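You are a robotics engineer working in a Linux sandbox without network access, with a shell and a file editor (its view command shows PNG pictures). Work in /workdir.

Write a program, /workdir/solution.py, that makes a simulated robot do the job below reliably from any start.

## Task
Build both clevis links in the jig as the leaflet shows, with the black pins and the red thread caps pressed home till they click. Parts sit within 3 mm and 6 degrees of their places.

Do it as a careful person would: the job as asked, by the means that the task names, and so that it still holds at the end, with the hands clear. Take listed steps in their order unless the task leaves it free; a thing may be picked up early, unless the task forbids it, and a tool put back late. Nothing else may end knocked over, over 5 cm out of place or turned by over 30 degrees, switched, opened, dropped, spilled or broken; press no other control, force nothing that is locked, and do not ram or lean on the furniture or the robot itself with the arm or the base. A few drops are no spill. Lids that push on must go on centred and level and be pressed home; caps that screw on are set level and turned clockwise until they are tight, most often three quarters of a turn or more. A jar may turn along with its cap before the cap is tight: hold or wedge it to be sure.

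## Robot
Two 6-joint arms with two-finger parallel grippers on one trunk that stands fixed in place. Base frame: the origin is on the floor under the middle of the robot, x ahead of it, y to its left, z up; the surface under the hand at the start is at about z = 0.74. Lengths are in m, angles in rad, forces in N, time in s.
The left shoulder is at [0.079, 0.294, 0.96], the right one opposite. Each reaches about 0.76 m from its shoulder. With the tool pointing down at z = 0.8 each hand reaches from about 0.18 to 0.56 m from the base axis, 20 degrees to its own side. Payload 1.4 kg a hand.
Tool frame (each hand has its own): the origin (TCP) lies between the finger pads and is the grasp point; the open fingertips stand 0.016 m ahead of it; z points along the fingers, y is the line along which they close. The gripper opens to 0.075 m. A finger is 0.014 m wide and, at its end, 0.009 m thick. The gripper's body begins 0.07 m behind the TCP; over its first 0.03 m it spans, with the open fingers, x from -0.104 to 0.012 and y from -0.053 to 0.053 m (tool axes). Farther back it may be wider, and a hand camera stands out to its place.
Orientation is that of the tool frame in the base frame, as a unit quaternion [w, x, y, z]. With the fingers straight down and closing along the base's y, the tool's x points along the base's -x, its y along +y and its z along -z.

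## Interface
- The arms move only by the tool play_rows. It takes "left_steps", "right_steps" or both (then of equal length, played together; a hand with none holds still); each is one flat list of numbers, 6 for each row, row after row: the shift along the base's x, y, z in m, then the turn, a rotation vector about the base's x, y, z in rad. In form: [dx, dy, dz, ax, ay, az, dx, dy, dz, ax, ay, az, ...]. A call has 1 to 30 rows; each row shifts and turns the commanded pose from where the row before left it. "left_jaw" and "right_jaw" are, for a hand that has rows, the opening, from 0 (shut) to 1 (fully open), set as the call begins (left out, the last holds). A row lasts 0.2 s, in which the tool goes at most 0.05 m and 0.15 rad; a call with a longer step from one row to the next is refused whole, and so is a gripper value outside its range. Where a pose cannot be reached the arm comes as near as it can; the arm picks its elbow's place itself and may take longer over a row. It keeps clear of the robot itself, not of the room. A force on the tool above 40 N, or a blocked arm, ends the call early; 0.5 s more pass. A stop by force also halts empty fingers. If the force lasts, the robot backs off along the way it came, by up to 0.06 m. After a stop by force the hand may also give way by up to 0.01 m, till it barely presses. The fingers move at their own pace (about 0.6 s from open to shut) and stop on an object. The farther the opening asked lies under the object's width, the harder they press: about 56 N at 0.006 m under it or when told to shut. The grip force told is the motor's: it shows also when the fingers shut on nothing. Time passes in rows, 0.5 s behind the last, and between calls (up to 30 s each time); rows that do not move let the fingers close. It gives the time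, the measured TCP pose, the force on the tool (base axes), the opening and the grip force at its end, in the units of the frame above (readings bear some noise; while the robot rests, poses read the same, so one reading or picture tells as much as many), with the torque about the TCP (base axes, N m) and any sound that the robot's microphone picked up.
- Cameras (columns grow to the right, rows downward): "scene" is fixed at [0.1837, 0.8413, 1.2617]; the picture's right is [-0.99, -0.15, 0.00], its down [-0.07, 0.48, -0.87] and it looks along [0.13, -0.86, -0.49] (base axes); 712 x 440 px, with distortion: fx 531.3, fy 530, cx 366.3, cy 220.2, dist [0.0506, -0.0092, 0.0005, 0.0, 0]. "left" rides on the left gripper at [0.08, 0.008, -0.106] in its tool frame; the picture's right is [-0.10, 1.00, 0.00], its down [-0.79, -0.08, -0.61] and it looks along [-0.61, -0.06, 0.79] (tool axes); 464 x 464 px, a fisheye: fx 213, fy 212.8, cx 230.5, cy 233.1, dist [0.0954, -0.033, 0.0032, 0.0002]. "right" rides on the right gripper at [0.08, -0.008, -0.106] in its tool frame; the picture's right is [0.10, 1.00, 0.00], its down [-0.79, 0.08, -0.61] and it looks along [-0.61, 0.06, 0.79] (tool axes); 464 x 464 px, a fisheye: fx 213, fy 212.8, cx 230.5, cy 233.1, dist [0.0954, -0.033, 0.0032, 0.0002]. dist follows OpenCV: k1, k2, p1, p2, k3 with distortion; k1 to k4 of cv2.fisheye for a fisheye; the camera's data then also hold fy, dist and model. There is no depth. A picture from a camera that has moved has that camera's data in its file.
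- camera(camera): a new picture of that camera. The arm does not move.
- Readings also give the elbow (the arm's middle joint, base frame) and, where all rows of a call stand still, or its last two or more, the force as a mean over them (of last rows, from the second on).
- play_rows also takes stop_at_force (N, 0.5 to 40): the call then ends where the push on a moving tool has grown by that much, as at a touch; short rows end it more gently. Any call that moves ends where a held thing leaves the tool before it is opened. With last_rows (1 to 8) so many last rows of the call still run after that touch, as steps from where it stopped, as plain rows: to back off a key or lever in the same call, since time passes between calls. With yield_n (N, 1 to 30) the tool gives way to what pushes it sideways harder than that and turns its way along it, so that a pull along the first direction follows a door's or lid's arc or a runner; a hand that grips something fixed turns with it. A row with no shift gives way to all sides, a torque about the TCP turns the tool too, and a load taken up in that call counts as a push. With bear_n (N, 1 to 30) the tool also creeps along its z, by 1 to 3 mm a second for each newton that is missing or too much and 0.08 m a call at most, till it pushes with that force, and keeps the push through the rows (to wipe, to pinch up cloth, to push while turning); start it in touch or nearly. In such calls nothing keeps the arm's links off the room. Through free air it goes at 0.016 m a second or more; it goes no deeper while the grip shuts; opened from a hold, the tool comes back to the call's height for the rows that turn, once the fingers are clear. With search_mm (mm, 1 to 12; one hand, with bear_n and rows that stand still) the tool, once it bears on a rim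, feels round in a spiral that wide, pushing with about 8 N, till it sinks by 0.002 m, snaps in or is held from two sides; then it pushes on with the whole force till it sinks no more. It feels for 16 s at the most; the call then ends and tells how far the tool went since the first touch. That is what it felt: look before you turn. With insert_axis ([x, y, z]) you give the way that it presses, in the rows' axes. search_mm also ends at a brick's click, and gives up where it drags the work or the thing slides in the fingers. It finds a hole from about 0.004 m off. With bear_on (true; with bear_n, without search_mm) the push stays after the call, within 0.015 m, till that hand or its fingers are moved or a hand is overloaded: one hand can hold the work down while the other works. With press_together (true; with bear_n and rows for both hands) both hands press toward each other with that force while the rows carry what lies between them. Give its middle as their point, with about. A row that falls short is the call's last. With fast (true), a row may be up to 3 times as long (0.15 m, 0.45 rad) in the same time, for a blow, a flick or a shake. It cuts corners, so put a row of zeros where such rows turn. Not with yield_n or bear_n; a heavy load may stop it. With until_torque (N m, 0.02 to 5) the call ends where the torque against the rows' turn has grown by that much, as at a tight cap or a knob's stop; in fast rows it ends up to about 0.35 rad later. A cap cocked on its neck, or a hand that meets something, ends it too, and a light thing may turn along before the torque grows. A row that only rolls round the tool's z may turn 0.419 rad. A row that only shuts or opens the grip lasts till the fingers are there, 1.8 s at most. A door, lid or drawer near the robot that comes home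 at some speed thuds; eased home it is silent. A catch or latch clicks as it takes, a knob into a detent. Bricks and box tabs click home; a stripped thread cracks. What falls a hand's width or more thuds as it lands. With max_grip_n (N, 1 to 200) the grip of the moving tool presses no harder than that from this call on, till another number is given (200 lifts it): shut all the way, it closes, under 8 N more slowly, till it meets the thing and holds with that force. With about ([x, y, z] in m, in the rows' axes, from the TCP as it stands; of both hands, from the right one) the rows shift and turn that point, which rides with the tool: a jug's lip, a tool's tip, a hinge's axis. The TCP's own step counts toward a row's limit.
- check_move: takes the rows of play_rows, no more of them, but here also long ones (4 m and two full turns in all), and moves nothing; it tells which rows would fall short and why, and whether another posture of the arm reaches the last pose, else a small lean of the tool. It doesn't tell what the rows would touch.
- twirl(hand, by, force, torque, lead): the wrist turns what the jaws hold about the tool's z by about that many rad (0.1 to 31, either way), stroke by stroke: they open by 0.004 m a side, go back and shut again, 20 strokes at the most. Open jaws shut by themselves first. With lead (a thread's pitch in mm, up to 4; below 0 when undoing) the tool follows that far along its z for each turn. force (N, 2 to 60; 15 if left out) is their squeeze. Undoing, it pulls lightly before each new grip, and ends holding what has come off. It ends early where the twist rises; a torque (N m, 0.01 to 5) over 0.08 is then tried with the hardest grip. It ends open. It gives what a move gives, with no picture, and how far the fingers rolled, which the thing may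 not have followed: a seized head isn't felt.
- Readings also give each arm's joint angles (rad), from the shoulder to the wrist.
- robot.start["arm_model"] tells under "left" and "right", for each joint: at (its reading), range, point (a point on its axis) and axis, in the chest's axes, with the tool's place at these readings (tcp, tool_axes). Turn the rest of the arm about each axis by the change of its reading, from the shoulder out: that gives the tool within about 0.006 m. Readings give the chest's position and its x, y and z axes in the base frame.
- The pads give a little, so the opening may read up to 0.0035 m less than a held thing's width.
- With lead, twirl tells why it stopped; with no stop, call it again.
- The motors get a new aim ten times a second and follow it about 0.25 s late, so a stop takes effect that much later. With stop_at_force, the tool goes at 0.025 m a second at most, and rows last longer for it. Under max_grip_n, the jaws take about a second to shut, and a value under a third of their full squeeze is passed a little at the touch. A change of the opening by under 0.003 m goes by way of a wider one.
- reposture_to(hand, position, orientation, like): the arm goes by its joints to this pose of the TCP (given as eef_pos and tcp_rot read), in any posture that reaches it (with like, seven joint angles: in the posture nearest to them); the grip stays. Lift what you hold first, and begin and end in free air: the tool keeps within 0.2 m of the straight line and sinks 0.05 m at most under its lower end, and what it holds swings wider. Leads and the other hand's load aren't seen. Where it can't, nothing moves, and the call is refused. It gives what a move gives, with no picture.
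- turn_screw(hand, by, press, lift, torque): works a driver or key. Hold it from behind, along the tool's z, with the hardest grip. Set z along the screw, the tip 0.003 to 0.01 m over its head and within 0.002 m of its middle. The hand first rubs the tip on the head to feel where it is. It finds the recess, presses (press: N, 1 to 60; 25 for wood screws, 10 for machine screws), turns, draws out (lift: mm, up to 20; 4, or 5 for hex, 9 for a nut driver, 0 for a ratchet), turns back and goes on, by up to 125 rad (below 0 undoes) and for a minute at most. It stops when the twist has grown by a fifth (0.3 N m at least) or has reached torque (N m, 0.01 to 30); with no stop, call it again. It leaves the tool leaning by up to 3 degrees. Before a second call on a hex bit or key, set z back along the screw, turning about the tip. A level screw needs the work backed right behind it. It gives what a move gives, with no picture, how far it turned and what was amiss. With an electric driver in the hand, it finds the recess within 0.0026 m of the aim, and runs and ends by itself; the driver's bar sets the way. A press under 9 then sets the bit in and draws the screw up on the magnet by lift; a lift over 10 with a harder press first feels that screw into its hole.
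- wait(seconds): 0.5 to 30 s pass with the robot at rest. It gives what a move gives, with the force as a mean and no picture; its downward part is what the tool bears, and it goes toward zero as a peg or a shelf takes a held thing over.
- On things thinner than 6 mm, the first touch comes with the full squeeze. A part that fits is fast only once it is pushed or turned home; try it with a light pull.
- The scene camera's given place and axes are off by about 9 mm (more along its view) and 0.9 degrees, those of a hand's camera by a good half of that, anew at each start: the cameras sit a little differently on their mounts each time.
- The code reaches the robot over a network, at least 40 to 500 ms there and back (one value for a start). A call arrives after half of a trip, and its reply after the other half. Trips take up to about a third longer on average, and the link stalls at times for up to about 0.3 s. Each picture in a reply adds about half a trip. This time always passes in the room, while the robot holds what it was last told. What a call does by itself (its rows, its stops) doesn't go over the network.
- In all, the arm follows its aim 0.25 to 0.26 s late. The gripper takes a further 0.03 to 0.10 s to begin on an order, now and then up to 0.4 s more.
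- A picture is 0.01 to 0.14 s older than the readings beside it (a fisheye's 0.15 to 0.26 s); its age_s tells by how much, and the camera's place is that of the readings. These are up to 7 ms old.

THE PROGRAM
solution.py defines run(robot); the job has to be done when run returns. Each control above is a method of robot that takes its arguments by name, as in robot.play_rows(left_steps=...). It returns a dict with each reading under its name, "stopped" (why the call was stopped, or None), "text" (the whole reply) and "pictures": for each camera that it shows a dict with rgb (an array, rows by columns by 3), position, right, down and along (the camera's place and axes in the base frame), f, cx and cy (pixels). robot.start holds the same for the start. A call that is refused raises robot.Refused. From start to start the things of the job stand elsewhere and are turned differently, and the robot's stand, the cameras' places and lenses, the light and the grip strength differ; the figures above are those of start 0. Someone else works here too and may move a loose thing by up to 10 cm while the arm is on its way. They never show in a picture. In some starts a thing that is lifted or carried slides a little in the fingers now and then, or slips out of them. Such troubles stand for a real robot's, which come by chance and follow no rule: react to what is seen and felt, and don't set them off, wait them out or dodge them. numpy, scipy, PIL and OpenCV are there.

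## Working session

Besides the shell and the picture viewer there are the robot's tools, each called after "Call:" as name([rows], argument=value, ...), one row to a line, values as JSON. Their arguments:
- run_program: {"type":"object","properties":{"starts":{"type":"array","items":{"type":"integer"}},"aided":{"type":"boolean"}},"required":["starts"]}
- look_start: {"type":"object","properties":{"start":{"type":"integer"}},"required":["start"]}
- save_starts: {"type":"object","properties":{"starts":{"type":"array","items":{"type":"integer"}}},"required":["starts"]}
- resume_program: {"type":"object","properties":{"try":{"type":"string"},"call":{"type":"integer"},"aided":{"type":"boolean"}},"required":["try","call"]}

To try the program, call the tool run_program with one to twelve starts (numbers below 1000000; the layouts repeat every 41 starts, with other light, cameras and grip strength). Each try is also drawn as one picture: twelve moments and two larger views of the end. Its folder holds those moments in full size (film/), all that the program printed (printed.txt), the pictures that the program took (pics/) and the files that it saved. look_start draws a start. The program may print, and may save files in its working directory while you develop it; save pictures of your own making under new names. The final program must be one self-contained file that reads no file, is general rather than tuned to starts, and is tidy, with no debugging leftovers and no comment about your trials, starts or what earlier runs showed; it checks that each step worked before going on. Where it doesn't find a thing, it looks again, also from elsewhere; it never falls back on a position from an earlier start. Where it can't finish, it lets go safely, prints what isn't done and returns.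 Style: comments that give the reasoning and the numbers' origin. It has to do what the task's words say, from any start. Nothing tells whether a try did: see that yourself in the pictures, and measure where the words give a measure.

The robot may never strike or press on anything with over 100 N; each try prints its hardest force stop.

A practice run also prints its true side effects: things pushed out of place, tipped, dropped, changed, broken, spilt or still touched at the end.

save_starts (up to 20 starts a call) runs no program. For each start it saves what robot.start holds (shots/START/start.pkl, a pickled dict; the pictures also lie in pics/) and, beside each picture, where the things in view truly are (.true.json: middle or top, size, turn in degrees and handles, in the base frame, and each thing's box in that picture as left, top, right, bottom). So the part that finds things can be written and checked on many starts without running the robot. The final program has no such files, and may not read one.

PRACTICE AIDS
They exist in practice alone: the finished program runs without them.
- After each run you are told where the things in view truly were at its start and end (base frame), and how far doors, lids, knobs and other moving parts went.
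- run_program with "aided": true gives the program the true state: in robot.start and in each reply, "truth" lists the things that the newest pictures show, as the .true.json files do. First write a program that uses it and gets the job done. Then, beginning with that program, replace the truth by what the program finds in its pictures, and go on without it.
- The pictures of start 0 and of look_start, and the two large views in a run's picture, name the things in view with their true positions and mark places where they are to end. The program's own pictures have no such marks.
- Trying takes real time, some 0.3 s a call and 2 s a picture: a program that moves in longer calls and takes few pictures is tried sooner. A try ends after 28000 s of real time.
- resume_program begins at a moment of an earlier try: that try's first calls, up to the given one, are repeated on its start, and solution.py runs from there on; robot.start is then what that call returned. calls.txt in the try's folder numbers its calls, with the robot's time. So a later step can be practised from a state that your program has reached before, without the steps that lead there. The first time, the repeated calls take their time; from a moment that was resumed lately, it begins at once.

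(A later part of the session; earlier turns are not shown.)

```bash
cd /workdir; cat src/10_geometry.py src/20_vision.py src/30_models.py
```

```text
import re
from itertools import product

import cv2
import numpy as np
from scipy.optimize import linear_sum_assignment
from scipy.spatial import ConvexHull
from scipy.spatial.transform import Rotation

MM = 0.001
DEG = np.pi / 180
TABLE = 0.74
UP = np.array([0.0, 0.0, 1.0])
HANDS = ("left", "right")


# ---------------------------------------------------------------- geometry

def unit(v):
    v = np.asarray(v, float)
    return v / (np.linalg.norm(v, axis=-1, keepdims=True) + 1e-12)


def rot(axis, angle):
    """Turn about x, y or z (0, 1, 2); angle may be an array."""
    angle = np.asarray(angle, float)
    R = np.zeros(angle.shape + (3, 3))
    i, j = (axis + 1) % 3, (axis + 2) % 3
    R[..., axis, axis] = 1
    R[..., i, i] = R[..., j, j] = np.cos(angle)
    R[..., j, i] = np.sin(angle)
    R[..., i, j] = -np.sin(angle)
    return R


def pose(p=(0, 0, 0), R=np.eye(3)):
    p, R = np.asarray(p, float), np.asarray(R, float)
    T = np.zeros(np.broadcast_shapes(p.shape[:-1], R.shape[:-2]) + (4, 4))
    T[..., :3, :3], T[..., :3, 3], T[..., 3, 3] = R, p, 1
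    return T


def inv(T):
    R = np.swapaxes(T[..., :3, :3], -1, -2)
    return pose(-(R @ T[..., :3, 3:])[..., 0], R)


def act(T, P):
    """The points P carried by the pose T, or by each pose of a stack."""
    moved = np.asarray(P, float) @ np.swapaxes(T[..., :3, :3], -1, -2)
    return moved + (T[:3, 3] if T.ndim == 2 else T[..., None, :3, 3])


def twist(x):
    return pose(x[:3], Rotation.from_rotvec(x[3:6]).as_matrix())


def untwist(T):
    return np.r_[T[:3, 3], Rotation.from_matrix(T[:3, :3]).as_rotvec()]


def step_between(A, B):
    """Shift and turn from pose A to pose B, in the base's axes."""
    return np.r_[B[:3, 3] - A[:3, 3], Rotation.from_matrix(B[:3, :3] @ A[:3, :3].T).as_rotvec()]


def stepped(T, step):
    return pose(T[:3, 3] + step[:3], Rotation.from_rotvec(step[3:]).as_matrix() @ T[:3, :3])


def raised(T, height):
    return pose((0, 0, height)) @ T


def heading(v):
    return np.arctan2(v[..., 1], v[..., 0])


def wrap(angle):
    return (angle + np.pi) % (2 * np.pi) - np.pi


def spread(shift, turn, axes=np.eye(3), about=(0, 0, 0)):
    """Covariance of a pose in its own frame, from deviations in mm and degrees
    along the given axes (columns), the turns being about the given point."""
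    B = np.zeros((6, 6))
    B[:3, :3] = axes * np.multiply(shift, MM)
    B[3:, 3:] = axes * np.multiply(turn, DEG)
    B[:3, 3:] = np.cross(about, B[3:, 3:].T).T
    return B @ B.T


def grid(xs, ys, z):
    X, Y = np.meshgrid(xs, ys, indexing="ij")
    return np.dstack([X, Y, np.full_like(X, z)])


# ---------------------------------------------------------------- the arms' joints
# Lengths, offsets and ranges are those of robot.start["arm_model"]. The two
# arms are mirror images. The model's third joint is fixed and is left out.

MIRROR = {"left": -1.0, "right": 1.0}
LINKS = np.array([0.264, 0.2522, 0.074])
ELBOW_ZERO = 0.2402
LEAST_BEND = 0.2        # a nearly straight elbow cannot steer outward, so that counts as a limit too
WRIST_TO_TCP = np.array([0.044, 0.0, 0.1663])
JOINT_LOW = np.array([-2.583, -1.536, 0.035, -1.536, 0.035, -2.059])
JOINT_HIGH = np.array([3.019, 2.059, 3.054, 1.536, 3.107, 2.059])
DOWN = np.diag([-1.0, 1.0, -1.0])


def shoulder(hand):
    return np.array([0.06, -0.3 * MIRROR[hand], 0.96])


def tool_axes(yaw, tilt=0.0):
    """Fingers down, the camera looking along yaw; tilt swings the tips that way."""
    return rot(2, yaw) @ rot(1, -np.asarray(tilt)) @ DOWN


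def link_angles(q):
    return np.stack([q[..., 1], q[..., 1] + q[..., 2] - ELBOW_ZERO, q[..., 1:4].sum(-1)], -1)


def forward(hand, q):
    m, a = MIRROR[hand], link_angles(q)
    out, turn = 0.02 + np.sin(a) @ LINKS, m * q[..., 0]
    R = (rot(2, turn) @ rot(1, a[..., 2] - np.pi) @ rot(0, m * (np.pi / 2 - q[..., 4]))
         @ DOWN @ rot(2, m * q[..., 5]))
    wrist = np.stack([out * np.cos(turn), out * np.sin(turn), np.cos(a) @ LINKS], -1)
    return pose(shoulder(hand) + wrist + R @ WRIST_TO_TCP, R)


def inverse(hand, T):
    """Joint angles (elbow up) for tool poses, and the least room (rad) that a joint has left."""
    m, R = MIRROR[hand], T[..., :3, :3]
    wrist = T[..., :3, 3] - R @ WRIST_TO_TCP - shoulder(hand)
    turn = heading(wrist)
    M = rot(2, -turn) @ R
    pitch = np.arctan2(M[..., 0, 2], M[..., 2, 2]) % (2 * np.pi)
    roll = np.arcsin(np.clip(M[..., 1, 2], -1, 1))
    spin = np.swapaxes(rot(1, pitch - np.pi) @ rot(0, roll) @ DOWN, -1, -2) @ M
    upper, fore, short = LINKS
    out = np.hypot(wrist[..., 0], wrist[..., 1]) - 0.02 - short * np.sin(pitch)
    up = wrist[..., 2] - short * np.cos(pitch)
    cosine = (out ** 2 + up ** 2 - upper ** 2 - fore ** 2) / (2 * upper * fore)
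    bend = np.arccos(np.clip(cosine, -1, 1))
    lift = np.arctan2(out, up) - np.arctan2(fore * np.sin(bend), upper + fore * np.cos(bend))
    q = np.stack([m * turn, lift, bend + ELBOW_ZERO, pitch - lift - bend - ELBOW_ZERO,
                  np.pi / 2 - m * roll, m * heading(spin[..., 0])], -1)
    room = np.minimum(q - JOINT_LOW, JOINT_HIGH - q).min(-1)
    return q, np.minimum(room, np.where(cosine > 1, 1 - cosine, bend) - LEAST_BEND)


# ---------------------------------------------------------------- pictures

class View:
    """A picture with its lens and its place T (columns: right, down, along)."""

    def __init__(self, picture):
        self.rgb = np.asarray(picture["rgb"], np.float32)
        u, _, vt = np.linalg.svd(np.array([picture[k] for k in ("right", "down", "along")], float).T)
        self.T = pose(picture["position"], u @ vt)
        self.f = np.array([picture["f"], picture["fy"]], float)
        # The lens data count from the picture's corner, OpenCV from the first pixel's middle.
        self.c = np.array([picture["cx"], picture["cy"]], float) - 0.5
        self.k = np.array(picture["dist"], float)
        self.cache, self.screens = {}, []

    def balance(self, table_colour):
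        """Scale the colours so that the table is a grey of 180, also where its red runs into the limit of 255."""
        rgb, clipped = self.rgb * (180 / table_colour).astype(np.float32), np.clip(self.rgb / 10 - 24.2, 0, 1)
        self.rgb = rgb + clipped * (1 - clipped[..., 2:]) * (rgb.max(-1, keepdims=True) - rgb)
        self.cache = {}

    def bent(self, angle):
        s, k = angle * angle, self.k
        return 1 + s * (k[0] + s * (k[1] + s * (k[2] + s * k[3])))

    def pixel(self, P):
        """Pixels of points given in the camera's own frame."""
        r = np.hypot(P[..., 0], P[..., 1]) + 1e-12
        angle = np.minimum(np.arctan2(r, P[..., 2]), 1.6)
        return P[..., :2] * (angle * self.bent(angle) / r)[..., None] * self.f + self.c

    def project(self, P):
        return self.pixel((np.asarray(P, float) - self.T[:3, 3]) @ self.T[:3, :3])

    def ray(self, uv):
        n = (np.asarray(uv, float) - self.c) / self.f
        r = angle = np.hypot(n[..., 0], n[..., 1]) + 1e-12
        for _ in range(8):
            angle = r / self.bent(angle)
        own = np.concatenate([n * (np.sin(angle) / r)[..., None], np.cos(angle)[..., None]], -1)
        return own @ self.T[:3, :3].T

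    def on_level(self, uv, z):
        d = self.ray(uv)
        return self.T[:3, 3] + d * ((z - self.T[2, 3]) / np.minimum(d[..., 2], -1e-3))[..., None]

    def inside(self, uv, border=6):
        """The fisheye shows a disc of about 250 px radius, cut by the frame."""
        size = np.array(self.rgb.shape[1::-1])
        return ((np.linalg.norm(uv - self.c, axis=-1) < 250 - border)
                & (uv > border).all(-1) & (uv < size - 1 - border).all(-1))

    def channel(self, weights):
        """A weighted sum of the colours, and its smoothed slopes."""
        if weights not in self.cache:
            image = self.rgb @ np.array(weights, np.float32)
            soft = cv2.GaussianBlur(image, (0, 0), 0.9)
            self.cache[weights] = image, np.dstack(np.gradient(soft)[::-1])
        return self.cache[weights]


def sample(image, uv, how=cv2.INTER_LINEAR):
    uv = np.asarray(uv, np.float32)
    return cv2.remap(image, uv[..., 0], uv[..., 1], how, borderMode=cv2.BORDER_REPLICATE)


GREY = (0.33, 0.34, 0.33)


# ---------------------------------------------------------------- solid models

def box(xs, ys, zs):
    return np.array([(x, y, z) for x in xs for y in ys for z in zs], float)


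def lathe(profile, axis=2, at=(0, 0, 0), n=24):
    """Corner points of a round body; profile lists (radius, place along the axis)."""
    a = (np.arange(n) + 0.5) * 2 * np.pi / n
    grow = 2 / (1 + np.cos(np.pi / n))      # the polygon's mean radius is then the round one
    rings = [np.c_[r * grow * np.cos(a), r * grow * np.sin(a), np.full(n, h)] for r, h in profile]
    return np.roll(np.concatenate(rings), axis - 2, axis=1) + at


class Shape:
    """Convex pieces (given in mm) and points on those of their edges that a camera can see.

    An edge's tone says how the shape's colour channel changes on crossing it into
    the piece: +1 rises, -1 falls, 0 either way."""

    def __init__(self, channel=GREY):
        self.channel = channel
        self.planes, self.corners, self.marks = [], [], np.zeros((0, 16))

    def piece(self, points, outline=None, top=None, gap=1.5):
        """outline: tone of the piece's silhouette; top: tone of its top face's rim."""
        points = np.asarray(points, float) * MM
        hull = ConvexHull(points)
        self.planes.append(np.unique(hull.equations.round(7), axis=0))
        self.corners.append(points[hull.vertices])
        for face, (corners, neighbours) in enumerate(zip(hull.simplices, hull.neighbors)):
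            for k, other in enumerate(neighbours):
                n1, n2 = hull.equations[face, :3], hull.equations[other, :3]
                rim = top is not None and max(n1[2], n2[2]) > 0.99 and n1 @ n2 < 0.85
                if other > face and n1 @ n2 < 0.9999 and (rim or outline is not None):
                    a, b = points[np.delete(corners, k)]
                    if np.cross(n1, n2) @ (b - a) < 0:
                        a, b = b, a
                    tones = top if outline is None else outline, top if rim else np.nan
                    self.line(a, b, n1, n2, tones, gap, len(self.planes) - 1)
        return self

    def line(self, a, b, n1, n2, tones, gap, owner):
        length = np.linalg.norm(b - a)
        count = max(1, round(length / (gap * MM)))
        rest = np.r_[(b - a) / length, n1, n2, tones, length / count, owner]
        rows = [np.r_[a + (i + 0.5) / count * (b - a), rest] for i in range(count)]
        self.marks = np.vstack([self.marks] + rows)

    def wire(self, points, facing, tone, gap=1.5):
        """An edge that is seen whenever the direction `facing` looks at the camera."""
        points = np.asarray(points, float) * MM
            self.line(a, b, facing, np.zeros(3), (tone, np.nan), gap, -1)
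        return self

    def ring(self, at, radius, tone, axis=2, side=1, n=20):
        points = lathe([(radius, 0)], axis, at, n)[::side]
        return self.wire(np.vstack([points, points[:1]]), np.eye(3)[axis] * side, tone)

    def joined(self):
        """Drop the edges that lie on another piece, where pieces merge into one face."""
        for i, planes in enumerate(self.planes):
            within = (self.marks[:, :3] @ planes[:, :3].T + planes[:, 3]).max(1) < 0.02 * MM
            self.marks = self.marks[~within | np.isin(self.marks[:, 15], (i, -1))]
        return self

    def hides(self, eye, P, grow=0.0, owner=None):
        """Which of the points P lie in or behind a piece, seen from eye."""
        hidden = np.zeros(len(P), bool)
        for i, planes in enumerate(self.planes):
            start = planes[:, :3] @ eye + planes[:, 3] - grow
            rate = (P - eye) @ planes[:, :3].T
            t = -start / np.where(np.abs(rate) < 1e-12, 1e-12, rate)
            hit = np.where(rate < 0, t, 0).max(1) < np.minimum(np.where(rate < 0, 1, t).min(1), 1)
            hidden |= hit if owner is None else hit & (owner != i)
        return hidden

    def edges(self, eye):
        """Points, directions (the piece on their left), tones and lengths of the edges seen from eye."""
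        m = self.marks
        front1, front2 = (((eye - m[:, :3]) * m[:, k:k + 3]).sum(1) > 0 for k in (6, 9))
        rim = front1 & front2 & ~np.isnan(m[:, 13])
        way = np.where(np.where(rim, m[:, 8] > m[:, 11], front1), 1, -1)
        tone = np.where(rim, m[:, 13], m[:, 12])
        seen = np.flatnonzero((front1 != front2) | rim)
        near = m[seen, :3] + unit(eye - m[seen, :3]) * 0.3 * MM
        seen = seen[~self.hides(eye, near, 0.0, m[seen, 15])]
        return m[seen, :3], m[seen, 3:6] * way[seen, None], tone[seen], m[seen, 14]


# ---------------------------------------------------------------- fitting a model to a picture

class Outline:
    """The visible edges of a shape at pose T in one picture, and how they move with the pose."""

    def __init__(self, view, shape, T, screens=()):
        own = inv(view.T) @ T
        P, D, tone, length = shape.edges(inv(own)[:3, 3])
        uv = view.pixel(act(own, P))
        along = (view.pixel(act(own, P + D * 1e-4)) - uv) * 1e4
        length = length * np.linalg.norm(along, axis=1)
        keep = view.inside(uv) & (length > 0.2)
        for screen, at, grow in screens:
            keep[keep] = ~screen.hides((inv(at) @ view.T)[:3, 3], act(inv(at) @ T, P[keep]), grow)
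        self.view, self.P, self.uv, self.tone = view, P[keep], uv[keep], tone[keep]
        self.length = np.minimum(length[keep], 4.0)
        self.normal = unit(along[keep])[:, ::-1] * (1, -1)
        self.image, self.slope = view.channel(shape.channel)
        moves = [np.tile(e, (len(self.P), 1)) for e in np.eye(3)] + [np.cross(e, self.P) for e in np.eye(3)]
        self.flow = np.stack([(view.pixel(act(own, self.P + 1e-5 * m)) - self.uv) * 1e5 for m in moves], -1)

    def support(self, shifts):
        """For each trial shift of the pose, the share of the outline that lies on a like edge."""
        pick = slice(None, None, max(1, len(self.P) // 160))
        flow, weight = self.flow[pick], self.length[pick]
        uv = self.uv[pick] + (shifts @ flow.reshape(-1, 6).T).reshape(len(shifts), -1, 2)
        slope = sample(self.slope, uv)
        size = np.hypot(slope[..., 0], slope[..., 1])
        cosine = (slope * self.normal[pick].astype(np.float32)).sum(-1) / (size + 1e-3)
        cosine = np.where(self.tone[pick] == 0, np.abs(cosine), np.maximum(cosine * self.tone[pick], 0))
        return (cosine ** 4 * size / (size + 4)) @ weight / weight.sum()

    def offsets(self, reach):
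        """How far along its normal each point has to go to the nearest strong edge, and that edge's slope."""
        d = np.arange(-reach - 1.5, reach + 1.6, 0.5)
        line = self.uv[:, None] + d[:, None] * self.normal[:, None]
        side = self.normal[:, None, ::-1] * (0.7, -0.7)
        p = sum(sample(self.image, line + s * side, cv2.INTER_CUBIC) for s in (-1, 0, 1)) / 3
        g = (p[:, 3:-1] - p[:, 1:-3]) / 2 + (p[:, 4:] - p[:, :-4]) / 4
        like = np.where(self.tone[:, None] == 0, np.abs(g), g * self.tone[:, None])
        a, mid, b = like[:, :-2], like[:, 1:-1], like[:, 2:]
        height = np.where((mid >= a) & (mid > b), np.maximum(mid, 0), 0)
        where = d[3:-3] + np.clip(0.25 * (a - b) / np.minimum(a + b - 2 * mid, -1e-6), -0.5, 0.5)
        best = (np.sqrt(height) * np.exp(-0.5 * (where / (0.6 * reach)) ** 2)).argmax(1)
        rows = np.arange(len(best))
        return where[rows, best], height[rows, best] * np.sign(g[rows, best + 1])


class Fit:
    """A pose with its covariance; match is the share of the visible outline that was found."""

    def __init__(self, T, cov, match=0.0, length=0.0, support=0.0):
        self.T, self.cov, self.match, self.length, self.support = T, cov, match, length, support


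def root(cov):
    values, vectors = np.linalg.eigh(cov)
    return vectors * np.sqrt(np.maximum(values, 0))


def search(view, shape, T, cov, screens=(), trials=1500):
    """The pose within the covariance whose outline lies best on the picture's edges."""
    outline = Outline(view, shape, T, screens)
    if len(outline.P) < 8:
        return T
    B, rng = root(cov), np.random.default_rng(0)
    x = np.vstack([np.zeros(6), rng.normal(size=(trials, 6)) * 1.3])
    # Later rounds scatter round the best trials, by about a pixel along each of the pose's ways.
    _, pixels, ways = np.linalg.svd((outline.flow @ B).reshape(-1, 6) / np.sqrt(len(outline.P)),
                                    full_matrices=False)
    for width in (1.5, 0.8, 0.4, None):
        score = outline.support(x @ B.T) - 0.004 * (x * x).sum(1)
        best = x[np.argsort(-score)[:12]]
        if width:
            noise = rng.normal(size=(12 * 25, 6)) * np.minimum(width / (pixels + 1e-9), 0.5 * width)
            x = np.vstack([best, np.repeat(best, 25, 0) + noise @ ways])
    return T @ twist(B @ best[0])


def fit(view, shape, T, cov, screens=(), trials=1500):
    """Refine the expected pose T (with covariance cov) of a shape by the edges in one picture.

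    screens lists (shape, pose, margin) of what may stand in the way, besides the robot itself."""
    screens, B = [*view.screens, *screens], root(cov)
    at = search(view, shape, T, cov, screens, trials)
    x = np.r_[np.linalg.lstsq(B, untwist(inv(T) @ at), rcond=1e-6)[0], 0, 0]
    for reach in (3.0, 2.0, 2.0):
        outline = Outline(view, shape, T @ twist(B @ x[:6]), screens)
        if outline.length.sum() < 15:
            return Fit(T, cov)
        offset, height = outline.offsets(reach)
        # Two more unknowns keep the shape's size from being taken for its distance: blur moves all edges
        # toward their dark or bright side by some 0.2 px, and the model's size is good to about 0.25 mm.
        flow = np.einsum("ni,nij->nj", outline.normal, outline.flow)
        growth = (flow[:, :3] * outline.P).sum(1) / np.linalg.norm(shape.marks[:, :3], axis=1).max()
        J = np.c_[flow @ B, 0.2 * np.sign(height), 0.25 * MM * growth]
        offset = offset + J[:, :6] @ x[:6]
        # Edge points are good to about 0.3 px, and their errors hang together over some 8 px.
        trust = outline.length / 8 / 0.3 ** 2 * height ** 2 / (height ** 2 + 25)
        for _ in range(4):
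            weight = trust / (1 + ((offset - J @ x) / (0.25 * reach)) ** 2)
            H = np.eye(8) + J.T @ (J * weight[:, None])
            x = np.linalg.solve(H, J.T @ (weight * offset))
    found = (np.abs(offset - J @ x) < 0.8) & (np.abs(height) > 2.5)
    return Fit(T @ twist(B @ x[:6]), B @ np.linalg.inv(H)[:6, :6] @ B.T,
               outline.length @ found / outline.length.sum(), outline.length.sum(),
               outline.support(np.zeros((1, 6)))[0])


def silhouette(view, shape, T):
    """A mask of the pixels that a shape covers."""
    mask = np.zeros(view.rgb.shape[:2], np.uint8)
    for corners in shape.corners:
        # The lens bends long edges, so points between the corners are drawn too.
        points = np.vstack([corners, ((corners[:, None] + corners) / 2).reshape(-1, 3)]) if len(corners) < 20 else corners
        hull = cv2.convexHull(np.round(view.project(act(T, points)) * 8).astype(np.int32))
        cv2.fillConvexPoly(mask, hull, 1, shift=3)
    return mask


# ---------------------------------------------------------------- the gripper, the jig and the parts
# All sizes are in mm and were measured from hand camera pictures.

def camera_mount(hand):
    """The camera's place in the tool frame, as the robot's data give it."""
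    m = MIRROR[hand]
    axes = np.array([[0, 1, 0], [-0.7918, 0, -0.6108], [-0.6108, 0, 0.7918]]).T
    return pose((0.08, -0.008 * m, -0.106), rot(2, -5.7 * DEG * m) @ axes)


def finger_outlines(opening):
    """The edges of both fingers that the hand's own camera sees against the table."""
    rim = np.array([(5.7, 21.3, -44), (5.5, 15.7, -30), (6.8, 8.2, -15), (5.4, 6.0, -2), (6, 2.7, 15.5),
                    (6, 0.6, 16), (5.5, 0, 16), (-4, 0, 16), (-5.4, 0, 15), (-16.5, 0.2, 5),
                    (-29.4, 0.9, -10), (-42.7, 1.9, -25)]) + (0, opening / MM / 2, 0)
    shape = Shape()
    for side in (1, -1):
        shape.wire((rim * (1, side, 1))[::side], (0.6, 0, -0.8), -1)
    return shape


def gripper(opening):
    """The fingers and the body as solids, for what they hide from the camera."""
    tip = np.vstack([box((-5, 6), (0, 2.7), (16,)), box((-33, 6.5), (0, 8.4), (-15,))])
    base = np.vstack([box((-33, 6.5), (0, 8.4), (-15,)), box((-60, 6), (0,), (-40,)), box((-60, 6), (24,), (-48,)),
                      box((-70, 12), (-20, 24), (-62,))])
    shape = Shape().piece(box((-104, 12), (-55, 55), (-100, -58)))
    for side in (1, -1):
        for piece in (tip, base):
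            shape.piece((piece + (0, opening / MM / 2, 0)) * (1, side, 1))
    return shape


# The slab that carries the arms; from behind its front edge a camera cannot see the table's near end.
SLAB = Shape().piece(box((-200, 162), (-420, 420), (800, 867)))

# The jig's frame lies in the middle of the plate's top, x toward the long nest.
PLATE = np.array([70.2, 138.2, 12.0])
NESTS = {"blue": (40, 60, 16), "green": (-40, 48, 9)}       # x of the nest, y of its holes and of its pegs
SADDLE = 6.5


def jig_shape():
    shape = Shape().piece(box((-PLATE[0], PLATE[0]), (-PLATE[1], PLATE[1]), (-11.1, 0)), outline=-1, gap=5)
    for x, hole, peg in NESTS.values():
        shape.piece(box((x - 8.9, x + 8.9), (13.5 - hole, hole - 13.5), (0, SADDLE)), top=1, gap=3)
        for end in (1, -1):
            shape.piece(lathe([(3.7, SADDLE), (3.7, 12.7), (1.6, 15.8)], at=(x, end * peg, 0), n=8))
            shape.ring((x, end * hole, 0), 6.1, 0, n=10)
            for side in (1, -1):
                shape.piece(box((x + side * 12.9, x + side * 16.3), (end * (hole - 7.7), end * (hole + 33.7)),
                                (0, 3.9)), top=1, gap=3)
    return shape


JIG = jig_shape()

# The rack's frame lies on the table under the middle of its row of caps, x toward its tall block.
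CRADLES = [pose((0, y * MM, 14 * MM), rot(1, -np.pi / 2)) for y in (-60, -20, 20, 60)]
WARM = (1, 0, -1)
RACK = (Shape(WARM).piece(box((-22.4, 74), (-85, 85), (0, 6)), outline=1, gap=5)
        .piece(box((38, 74), (-85, 85), (6, 29)), outline=1, gap=5).joined())


def bar_shape(nest, channel):
    """x runs along the bar."""
    _, hole, peg = NESTS[nest]
    shape = Shape(channel).piece(box((-hole, hole), (-8.75, 8.75), (-4.3, 4.3)), outline=1, top=0, gap=2.5)
    for end in (1, -1):
        shape.piece(lathe([(12.6, -4.3), (12.6, 4.3)], at=(end * hole, 0, 0)), outline=1, top=0)
        for side in (1, -1):
            shape.ring((end * hole, 0, side * 4.3), 8.3, -1, side=side, n=16)
            shape.ring((end * peg, 0, side * 4.3), 3.9, -1, side=side, n=10)
    return shape.joined()


def fork_shape():
    """The origin lies between the ears' holes, x runs toward the stud and z along the holes."""
    a = np.linspace(90, 270, 11) * DEG
    ear = np.vstack([12.25 * np.c_[np.cos(a), np.sin(a)], [(18.8, -12.25), (18.8, 12.25)]])
    shape = Shape().piece(box((18.8, 28.55), (-12.25, 12.25), (-11.9, 11.9)), outline=0, top=0)
    for side in (1, -1):
        shape.piece([(x, y, side * z) for x, y in ear for z in (6.8, 11.9)], outline=0, top=0)
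        shape.ring((0, 0, side * 11.9), 5.05, 0, side=side, n=14)
    shape.piece(lathe([(8.9, 28.55), (8.9, 34.1), (7.9, 35.1)], axis=0, n=16), outline=0)
    return shape.piece(lathe([(5.75, 35.1), (5.75, 56.35), (4.55, 57.55)], axis=0, n=16), outline=0).joined()


# The round parts have their origin in the middle, and go in along their -z.
BUSH = (Shape(WARM).piece(lathe([(10, 4.1), (10, 5.5)]), outline=1)
        .piece(lathe([(6.4, -4.4), (7.4, -3.4), (7.4, 4.1)]), outline=1)
        .ring((0, 0, 5.5), 5.15, -1, n=16).ring((0, 0, -5.5), 5.15, -1, side=-1, n=16))
PIN = (Shape().piece(lathe([(8.2, 8.2), (8.7, 8.7), (8.7, 19.7), (7.25, 21.15)]), outline=-1)
       .piece(lathe([(3.95, -20.8), (4.9, -18.8), (4.9, 8.2)], n=16), outline=0).ring((0, 0, 21.5), 3.6, 1, n=12))
CAP = Shape((1, -1, 0)).piece(lathe([(8.23, -10.85), (8.23, 9.45), (6.85, 10.85)]), outline=1).ring((0, 0, -10.85), 5.9, -1, side=-1, n=14)
FORK = fork_shape()
SHAPES = {"blue": bar_shape("blue", (-1, 0, 1)), "green": bar_shape("green", (-0.7, 1, -0.3)),
          "bush": BUSH, "fork": FORK, "pin": PIN, "cap": CAP}
```

```bash
cd /workdir; cat src/35_calibration.py src/40_room.py src/45_arm.py src/50_scene.py
```

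```text
# ---------------------------------------------------------------- where the hands truly are

def gravity_torques(hand, q):
    """What the arm's own weight (links of about 1.3, 1.0, 0.45, 0.4 and 0.7 kg) puts on each joint."""
    upper, fore, short = np.moveaxis(np.sin(link_angles(q)) * LINKS, -1, 0)
    mass = (forward(hand, q) @ (-0.04, 0, -0.1, 1))[..., :3] - shoulder(hand)
    out, aside, _ = np.moveaxis((rot(2, -MIRROR[hand] * q[..., 0]) @ mass[..., None])[..., 0], -1, 0)
    pitch = 0.4 * short + 0.7 * (out - 0.02 - upper - fore)
    elbow = pitch + 2.05 * fore
    return 9.81 * np.stack([0 * out, elbow + 3.2 * upper, elbow, pitch, 0.7 * MIRROR[hand] * aside, 0 * out], -1)


class Calibration:
    """A Kalman filter over what makes the readings differ from the truth, fed by sightings of the jig.

    For each arm it holds six joint offsets, the joints' give under the arm's weight, their play,
    and the camera's seat on the hand; then the jig's x, y, z and turn."""

    GIVE = np.array([0, 0.0006, 0.0015, 0.003, 0.003, 0])       # rad per N m
    PLAY = np.array([0, 0, 0, 0.003, 0.003, 0])                 # rad, to the side that the weight pulls

    def __init__(self):
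        self.forget()

    def forget(self):
        arm = np.r_[np.full(6, 0.025), self.GIVE * 0.6, self.PLAY * 0.4, np.full(6, 0.01)]
        self.x = np.tile(np.r_[np.zeros(6), self.GIVE, self.PLAY, np.zeros(6)], 3)[:52]
        self.x[48:] = 0.33, 0, TABLE + PLATE[2] * MM, 0
        self.cov = np.diag(np.r_[arm, arm, 0.05, 0.05, 0.001, 0.2] ** 2)
        self.seat = {hand: camera_mount(hand) for hand in HANDS}

    @staticmethod
    def own(hand):
        return slice(0, 24) if hand == "left" else slice(24, 48)

    def jig(self, x=None):
        x = self.x if x is None else x
        return pose(x[48:51], rot(2, x[51]))

    def mount(self, hand, x=None):
        return self.seat[hand] @ twist((self.x if x is None else x)[self.own(hand)][18:])

    def error(self, hand, q, x=None):
        offset, give, play, _ = (self.x if x is None else x)[self.own(hand)].reshape(4, 6)
        torque = gravity_torques(hand, q)
        return offset + give * torque + play * np.tanh(torque / 0.1)

    def tool(self, hand, q, x=None):
        return forward(hand, q + self.error(hand, q, x))

    def joints(self, hand, T):
        """The joint readings at which the tool truly is at T, and the room that the joints have left."""
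        true, room = inverse(hand, T)
        q = true - self.error(hand, true - self.error(hand, true))
        straight = np.minimum(q[..., 2], true[..., 2]) - ELBOW_ZERO - LEAST_BEND
        within = np.minimum(q - JOINT_LOW, JOINT_HIGH - q).min(-1)
        return q, np.where(room < -LEAST_BEND, room, np.minimum(within, straight))

    def camera(self, hand, q, x=None):
        return self.tool(hand, q, x) @ self.mount(hand, x)

    def set_seat(self, hand, seat, cov):
        self.seat[hand] = seat
        part = slice(self.own(hand).stop - 6, self.own(hand).stop)
        self.cov[part, part] = cov

    def expect(self, hand, q):
        """The jig's pose in the camera's frame, how it changes with the state, and its scatter."""
        def seen(x):
            return inv(self.camera(hand, q, x)) @ self.jig(x)

        T = seen(self.x)
        J = np.zeros((6, 52))
        for i in np.r_[self.own(hand), 48:52]:
            if self.cov[i, i] > 0:
                J[:, i] = untwist(inv(T) @ seen(self.x + 1e-5 * np.eye(52)[i])) * 1e5
        # What no parameter explains is about 0.7 mm and 0.15 degrees at the fingers.
        return T, J, spread(0.7, 0.15, about=inv(self.mount(hand) @ T)[:3, 3])

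    def update(self, hand, q, seen, cov):
        before = self.x
        for _ in range(2):
            T, J, scatter = self.expect(hand, q)
            gain = self.cov @ J.T @ np.linalg.inv(J @ self.cov @ J.T + cov + scatter)
            self.x = before + gain @ (untwist(inv(T) @ seen) + J @ (self.x - before))
        self.cov = self.cov - gain @ J @ self.cov


# ---------------------------------------------------------------- room for the hand

def finger_points():
    """Points on one finger, from its pad (y = 0) outward; rows: z, back edge, thickness."""
    cuts = [(16, -5, 4), (13, -8, 9), (10, -11.5, 9), (6, -15.5, 9), (1, -20, 9), (-5, -25, 9), (-12, -31, 9),
            (-20, -38, 11), (-30, -47, 16), (-42, -58, 21)]
    return np.array([(x, y, z) for z, back, thick in cuts for y in (0, thick)
                     for x in ((6, 2, -1.5, back) if z > 14 else (6, back))]) * MM


FINGER = finger_points()
# The body as the robot's data bound it, the wrist behind it, and the camera on its bracket.
BODY = np.vstack([box(np.linspace(-104, 12, 7), np.linspace(-53, 53, 7), (-68,)),
                  box((-104, -46, 12), (-53, 0, 53), (-100,)), lathe([(48, -150), (48, -220)], at=(-44, 0, 0), n=10),
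                  box((30, 50), (-10, 10), (-112,)), box((74, 102), (-22, 0, 22), (-102, -130))]) * MM
# The corners that the robot's own check for meeting itself goes by.
CORNERS = np.vstack([box((-20, -68), (-52, 52), (-68,)), box((-104, 12), (-25, 25), (-70,)),
                     box((-104,), (-48, 48), (-100,)), box((-94,), (-16, 16), (-150,)),
                     box((74, 88, 102), (-18, 18), (-116,)), box((88,), (-18, 18), (-102, -130))]) * MM
SLAB_EDGE = np.array([0.165, 0.868])        # its front and its top, as that check has them
MAP_CORNER, MAP_SIZE = np.array([0.1, -0.64]), (760, 1280)      # the map of heights has cells of 1 mm


def fingers(T, opening):
    own = FINGER + np.multiply.outer(np.asarray(opening) / 2, (0, 1, 0))[..., None, :]
    own = np.concatenate([own, own * (1, -1, 1)], -2)
    return own @ np.swapaxes(T[..., :3, :3], -1, -2) + T[..., None, :3, 3]


def gap_to_robot(hand, T, q, opening):
    """The least distance of the hand from the slab and from its own arm's foot: both where it truly
    is (T), and where the robot's own check takes it to be by the joint readings q."""
    P = np.concatenate([points for at in (T, forward(hand, q))
                        for points in (act(at, CORNERS), fingers(at, opening)[..., 7::6, :])], -2)
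    foot = np.maximum(np.linalg.norm(P[..., :2] - shoulder(hand)[:2], axis=-1) - 0.06, P[..., 2] - 1.03)
    return np.minimum((P[..., ::2] - SLAB_EDGE).max(-1), foot).min(-1)


def cells(P):
    return np.clip(np.rint((P[..., :2] - MAP_CORNER) / MM).astype(np.int32), 0, np.subtract(MAP_SIZE, 1))


class Room:
    """How high things stand over each spot of the table, with 1, 4 and 10 mm to spare round them."""

    def __init__(self, things, walls):
        top = np.full(MAP_SIZE, TABLE, np.float32)
        pieces = [act(T, corners) for shape, T in things for corners in shape.corners]
        for P in sorted(pieces, key=lambda P: P[:, 2].max()):
            cv2.fillConvexPoly(top, cv2.convexHull(cells(P)[:, ::-1].copy()), float(P[:, 2].max()))
        self.tight, self.near, self.wide = (cv2.dilate(top, np.ones((n, n), np.uint8)) for n in (3, 9, 21))
        # A pin that stands on its tip falls at the least touch, so it is given a wide berth if that can be had.
        self.walls, self.by_pins = walls, np.zeros_like(top)
        for shape, T in things:
            if shape is PIN and T[2, 2] > 0.9 and T[2, 3] < TABLE + 24 * MM:
                cv2.circle(self.by_pins, cells(T[:3, 3])[::-1].tolist(), 26, TABLE + 50 * MM, -1)

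    @staticmethod
    def gap(heights, P):
        return (P[..., 2] - heights[tuple(np.moveaxis(cells(P), -1, 0))]).min(-1)

    def travel_gap(self, hand, T, q, opening, load):
        P = np.concatenate([act(T, np.vstack([BODY, load])), fingers(T, opening)], -2)
        # A standing pin, the tallest part, may have been put anywhere meanwhile.
        return np.min([self.gap(self.wide, P), self.gap(self.walls, P), P[..., 2].min(-1) - TABLE - 40 * MM,
                       gap_to_robot(hand, T, q, opening)], 0)


# ---------------------------------------------------------------- moving an arm

FULL_OPENING = 0.075
# A joint only moves once its command leads it by about so much (rad): friction over stiffness.
DEAD_BAND = np.array([4, 7, 8, 8, 5, 4]) * 1e-3
STIFFNESS = np.array([80, 80, 80, 10, 10, 10.0])        # N m per rad, from the forces read under a known lead
# Shaking the joints, ever less, leaves them in the middle of that band and halves the miss to 0.6 mm.
# The wrist is shaken against the shoulder and the elbow, so that the fingertips hardly move.
SHAKE = np.outer(np.r_[np.linspace(2.2, 0.7, 8) * np.tile((1, -1), 4), 0], DEAD_BAND * (1, 1, 1, -1, 1, 1))
NO_LOAD = np.zeros((0, 3))


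class Trouble(Exception):
    """A step did not go as it should."""


class Arm:
    """One arm. Poses given to it and told by it are true ones, as far as the calibration knows."""

    def __init__(self, robot, hand, calibration, sounds):
        self.robot, self.hand, self.calibration, self.sounds = robot, hand, calibration, sounds
        self.note(robot.start)
        self.aim = self.read                # the commanded pose, kept in step with the robot's
        self.droop = np.zeros(6)            # how far the joints come to rest from their command
        self.table_colour = self.seen = None

    def note(self, reply):
        w, x, y, z = reply[self.hand + "_tcp_rot"]
        self.read = pose(reply[self.hand + "_eef_pos"], Rotation.from_quat([x, y, z, w]).as_matrix())
        self.q = inverse(self.hand, self.read)[0]
        self.width = reply[self.hand + "_gripper_width"]

    def listen(self, reply):
        self.sounds += re.findall("snap|click|pop", str(reply.get("heard", "")))

    def pose(self):
        return self.calibration.tool(self.hand, self.q)

    def joints(self, T):
        return self.calibration.joints(self.hand, T)[0]

    def reaches(self, T):
        return self.calibration.joints(self.hand, T)[1] > 0.02

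    def play(self, commands, jaw=None):
        """Send one row for each commanded pose, or more where a step is too long for one."""
        rows, aim, how = [], self.aim, {}
        for T in commands:
            step = step_between(aim, T)
            count = int(max(np.linalg.norm(step[:3]) / 0.049, np.linalg.norm(step[3:]) / 0.148)) + 1
            for left in range(count, 0, -1):
                # The robot keeps four decimals of a row, so the aim is tracked with just those.
                rows.append((step_between(aim, T) / left).round(4))
                aim = stepped(aim, rows[-1])
        if jaw is not None:
            how[self.hand + "_jaw"] = float(np.clip(jaw / FULL_OPENING, 0, 1))
        for i in range(0, len(rows), 30):
            reply = self.robot.play_rows(**{self.hand + "_steps": np.ravel(rows[i:i + 30]).tolist()}, **how)
            self.note(reply)
            self.listen(reply)
            if reply["stopped"]:
                self.aim = self.read
                raise Trouble(f"the {self.hand} arm was stopped: {reply['stopped']}")
            if "out of reach" in reply["text"]:
                # The robot went on from as near as it got. A few millimetres are made up by the moves that follow.
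                self.aim = self.command(self.q)
                if i + 30 < len(rows) or np.linalg.norm(self.aim[:3, 3] - aim[:3, 3]) > 0.015:
                    raise Trouble(f"the {self.hand} arm fell short of a pose")
                return
        self.aim = aim

    def command(self, q):
        return forward(self.hand, np.clip(q + self.droop, JOINT_LOW + 0.005, JOINT_HIGH - 0.005))

    def follow(self, path, jaw=None, learn=0.25, shake=False):
        """Go through these joint readings, leading each joint by its friction. The share `learn` of what
        is missed at the end counts as droop from then on; it has to be 0 if something is touched."""
        path = np.vstack([self.q, path])
        lead, commands = np.zeros(6), []
        for a, b in zip(path, path[1:]):
            lead = np.clip(0.6 * DEAD_BAND * (b - a) / 0.003 + lead, -0.6 * DEAD_BAND, 0.6 * DEAD_BAND)
            commands.append(self.command(b + lead))
        commands += [self.command(path[-1] + by) for by in SHAKE if shake]
        # A picture is a quarter of a second old; the still row lets the arm come to rest before one.
        self.play(commands + commands[-1:], jaw)
        self.droop += learn * np.clip(path[-1] - self.q, -0.02, 0.02)

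    def straight(self, A, B, step):
        """Joint readings along the straight line from pose A to pose B."""
        move = step_between(A, B)
        count = int(max(np.linalg.norm(move[:3]) / step, np.linalg.norm(move[3:]) / 0.14)) + 1
        return list(self.joints(np.array([stepped(A, move * (i + 1) / count) for i in range(count)])))

    def line(self, *poses, step=0.03, **how):
        poses = (self.pose(),) + poses
        self.follow([q for A, B in zip(poses, poses[1:]) for q in self.straight(A, B, step)], **how)

    def settle(self, T, tolerance):
        """Come to rest at T within these tolerances (mm); tells whether that worked. The fingertips may touch
        the table there, so the joints are shaken a little above it and the last bit is gone slowly."""
        for slack in (1, 1.4, 2, 3):
            self.line(raised(T, 5 * MM), step=0.008, learn=0.5 * (slack == 1), shake=True)
            self.line(T, step=0.0025, learn=0.5)
            miss = step_between(self.pose(), T)[:3] / MM
            say("settle", miss)  #dbg
            if np.linalg.norm(miss / tolerance) < slack:
                return True
        return False

    def lead(self, q, force, point):
        """How far the commands have to lead the joints for a point on the tool to push with this force."""
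        at = act(forward(self.hand, q + 1e-4 * np.eye(7, 6, -1)), [point])[:, 0]
        return (at[1:] - at[0]) @ force * 1e4 / STIFFNESS

    def press(self, T, force, point, rows=4):
        """Head for T and build up a push there. Leading each joint by its own share keeps the soft wrist
        from bending aside, as it would if the tool were only told to go deeper."""
        start, q = self.q, self.joints(T)
        self.follow(np.linspace(start, q + self.lead(q, force, point), rows + 1)[1:], learn=0)

    def relax(self):
        self.play([self.command(self.q)] * 2)

    def grip(self, opening):
        self.play([self.aim] * 2, opening)

    def aloft(self, T, height):
        """T raised to a height, and drawn toward the shoulder where it would be out of reach."""
        inward = unit((shoulder(self.hand) - T[:3, 3]) * (1, 1, 0))
        options = pose(np.outer(np.arange(12) * 0.01, inward)) @ raised(T, max(0, height - T[2, 3]))
        return options[np.argmax(self.reaches(options))]

    def swing(self, A, B, pull):
        """Poses from A to B by way of the joints, so that the wrist never winds up. The tool stays
        as high as on the straight line, and is drawn toward the shoulder by pull halfway."""
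        t = np.linspace(0, 1, 61)[:, None]
        poses = self.calibration.tool(self.hand, self.joints(A) * (1 - t) + self.joints(B) * t)
        poses[:, 2, 3] = np.maximum(poses[:, 2, 3], np.linspace(A[2, 3], B[2, 3], len(t)))
        poses[:, :2, 3] += pull * np.sin(np.pi * t) * unit(shoulder(self.hand)[:2] - poses[:, :2, 3])
        return poses

    def travel(self, T, room, jaw=None, load=NO_LOAD):
        """Go to T over everything on the table, as low as 12 mm to spare allow: a load that slips falls less far."""
        here, opening, best = self.pose(), max(self.width, jaw or 0), (-np.inf, None)
        for height in (0.80, 0.82, 0.84, 0.87, 0.90, 0.94, 0.98):
            for pull in (0, 0.05, -0.04, 0.1):
                poses = self.swing(self.aloft(here, height), self.aloft(T, height), pull)
                q, slack = self.calibration.joints(self.hand, poses)
                gap = min(room.travel_gap(self.hand, poses, q, opening, load).min(), 12 * MM)
                if gap > best[0] + MM and (slack[1:] > -0.1).all():
                    best = gap, poses
            if best[0] > 11 * MM:
                break
        poses = best[1]
        if poses is None:
            raise Trouble(f"the {self.hand} arm finds no way")
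        steps = np.array([step_between(P, Q) for P, Q in zip(poses, poses[1:])])
        rows = np.r_[0, np.maximum(np.linalg.norm(steps[:, :3], axis=1) / 0.043,
                                   np.linalg.norm(steps[:, 3:], axis=1) / 0.132).cumsum()]
        marks = np.linspace(0, rows[-1], int(rows[-1]) + 2)[1:]
        path = list(np.array([np.interp(marks, rows, joint) for joint in self.joints(poses).T]).T)
        # The arm cuts corners, so it is given a row to catch up at each.
        if poses[0, 2, 3] > here[2, 3] + MM:
            path = self.straight(here, poses[0], 0.03) + [self.joints(poses[0])] + path
        if poses[-1, 2, 3] > T[2, 3] + MM:
            path += path[-1:] + self.straight(poses[-1], T, 0.025)
        self.follow(path, jaw)

    def look(self):
        reply = self.robot.camera(camera=self.hand)
        self.listen(reply)
        self.seen = view = View(reply["pictures"][self.hand])
        view.hand, view.q, view.width = self.hand, self.q, self.width
        if self.table_colour is not None:
            view.balance(self.table_colour)
        place_view(self.calibration, view)
        return view


# ---------------------------------------------------------------- the first look round

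# Tool poses for the left hand (x, y, z, yaw, tilt) and its opening; the right hand mirrors them.
# Together they show the whole table within reach, and the jig with the wrist in many postures.
SURVEY = [(0.29, 0.32, 0.92, 0, -15, 0.02), (0.46, 0.31, 0.92, 0, 15, 0.075), (0.36, 0.24, 0.90, -85, 0, 0.075),
          (0.36, 0.10, 0.87, -100, 0, 0.02), (0.46, 0.12, 0.92, -20, 20, 0.075), (0.34, 0.04, 0.87, 30, -5, 0.02),
          (0.31, 0.14, 0.90, -10, -15, 0.02)]
PARKING = (0.29, 0.33, 1.08, 5, 25)


def own_side(hand, x, y, z, yaw, tilt):
    side = -MIRROR[hand]
    return pose((x, side * y, z), tool_axes(side * yaw * DEG, tilt * DEG))


def find_seat(hand, views):
    """The camera's true place on the hand, from the fingers' outlines at several openings."""
    mount = camera_mount(hand)
    # The given place is off by some 5 mm, more along the view, and by half a degree.
    T, cov = inv(mount), spread((5, 5, 9), 0.6, mount[:3, :3], mount[:3, 3])
    for view in views:
        view.T, view.screens = np.eye(4), []
        found = fit(view, finger_outlines(view.width), T, cov, trials=3000)
        if found.match > 0.7:
            T, cov = found.T, found.cov + spread(0.1, 0.05)
    return inv(T), spread(0.3, 0.6, about=T[:3, 3])


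def plain_sight(view, things=()):
    """A mask of the pixels that show neither the robot nor one of these things, given as (shape, pose)."""
    hidden = silhouette(view, gripper(view.width), view.tool)
    hidden[np.flatnonzero(hidden[:, 231])[0] + 10:] = 1
    coarse = np.dstack(np.indices(hidden.shape)[::-1])[2::4, 2::4]
    behind = SLAB.hides(view.T[:3, 3], view.T[:3, 3] + view.ray(coarse.reshape(-1, 2)), 3 * MM)
    hidden |= cv2.resize(np.uint8(behind).reshape(coarse.shape[:2]), hidden.shape[::-1])
    hidden = cv2.dilate(hidden, np.ones((5, 5), np.uint8))
    for shape, T in things:
        hidden |= silhouette(view, shape, T)
    frame = view.inside(np.dstack(np.indices(hidden.shape)[::-1]), 10)
    return (frame & (cv2.dilate(hidden, np.ones((5, 5), np.uint8)) == 0)).astype(np.float32)


def top_view(views, images, masks, points):
    """The mean of the images at these points of the room, near cameras counting most; 0 where none sees."""
    total, weights = 0, 1e-3
    for view, image, mask in zip(views, images, masks):
        uv, ray = view.project(points), points - view.T[:3, 3]
        weight = sample(mask, uv, cv2.INTER_NEAREST) * (0.1 / (ray * ray).sum(-1)) ** 4
        total, weights = total + weight * sample(image, uv), weights + weight
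    return (total / weights).astype(np.float32)


def rough_jig(views):
    """The jig's pose but for a half turn: where a dark oblong of its size lies on the bright table."""
    cell = 0.004
    xs, ys = np.arange(0.14, 0.70, cell), np.arange(-0.42, 0.46, cell)
    points = grid(xs, ys, TABLE + PLATE[2] * MM)
    dark = top_view(views, [np.clip(4 - view.rgb.mean(-1) / 30, -1, 1) for view in views],
                    [plain_sight(view) for view in views], points)
    best = (-1, None)
    local = grid(np.arange(-42, 43) * cell, np.arange(-42, 43) * cell, 0)
    for yaw in np.arange(-90, 90, 3) * DEG:
        beyond = (np.abs(local @ rot(2, yaw))[..., :2] - PLATE[:2] * MM).max(-1)
        inner, outer = (-0.02 < beyond) & (beyond < 0), (0 < beyond) & (beyond < 0.016)
        score = cv2.filter2D(dark, -1, inner / inner.sum() - outer / outer.sum(), borderType=cv2.BORDER_CONSTANT)
        i = np.unravel_index(score.argmax(), score.shape)
        best = max(best, (score[i], pose(points[i], rot(2, yaw))), key=lambda entry: entry[0])
    return best[1]


def table_colour(views):
    """The colour of the bare table, which fills most of these pictures' upper halves."""
    pixels = np.vstack([view.rgb[40:200:4, 110:350:4].reshape(-1, 3) for view in views])
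    grey = pixels.mean(1)
    return np.median(pixels[(grey > np.percentile(grey, 60)) & (grey <= np.percentile(grey, 90))], axis=0)


def place_view(calibration, view):
    view.T = calibration.camera(view.hand, view.q)
    view.tool, view.jig = calibration.tool(view.hand, view.q), None
    view.screens = [(gripper(view.width + 2 * MM), view.tool, MM), (SLAB, np.eye(4), 3 * MM)]


def sight_jig(calibration, view, screens=(), learn=True):
    """Fit the jig in a picture; if it shows well, the calibration may learn from it.
    view.jig is then the jig's pose as this picture has it, else None."""
    T, J, scatter = calibration.expect(view.hand, view.q)
    place_view(calibration, view)
    cov = J @ calibration.cov @ J.T + 3 * scatter
    found = fit(view, JIG, calibration.jig(), cov, screens,
                trials=4000 if np.trace(cov[:3, :3]) > 1e-4 else 500)
    if found.match > 0.65 and found.length > (350 if np.trace(cov[:3, :3]) > 1e-4 else 150):
        seen = inv(view.T) @ found.T
        if learn:
            calibration.update(view.hand, view.q, seen, found.cov)
            place_view(calibration, view)
        view.jig = view.T @ seen
    return found


def calibrate(calibration, views):
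    for hand in HANDS:
        calibration.set_seat(hand, *find_seat(hand, [view for view in views if view.hand == hand]))
    for view in views:
        place_view(calibration, view)
    T = rough_jig(views)
    # The nearest pictures tell which way round the jig lies: its two nests differ in length.
    views = sorted(views, key=lambda view: np.linalg.norm(view.T[:3, 3] - T[:3, 3]))
    turns = [T, T @ pose(R=rot(2, np.pi))]
    votes = [sum(fit(view, JIG, turn, spread(8, 2), trials=4000).match for view in views[:3]) for turn in turns]
    T = turns[np.argmax(votes)]
    calibration.x[48:50], calibration.x[51] = T[:2, 3], heading(T[:3, 0])
    calibration.cov[[48, 49, 51], [48, 49, 51]] = np.array([0.008, 0.008, 0.04]) ** 2
    sightings = {hand: 0 for hand in HANDS}
    for view in views:
        sight_jig(calibration, view)
        sightings[view.hand] += view.jig is not None
    for view in views:
        place_view(calibration, view)
    return min(sightings.values()) >= 3
```

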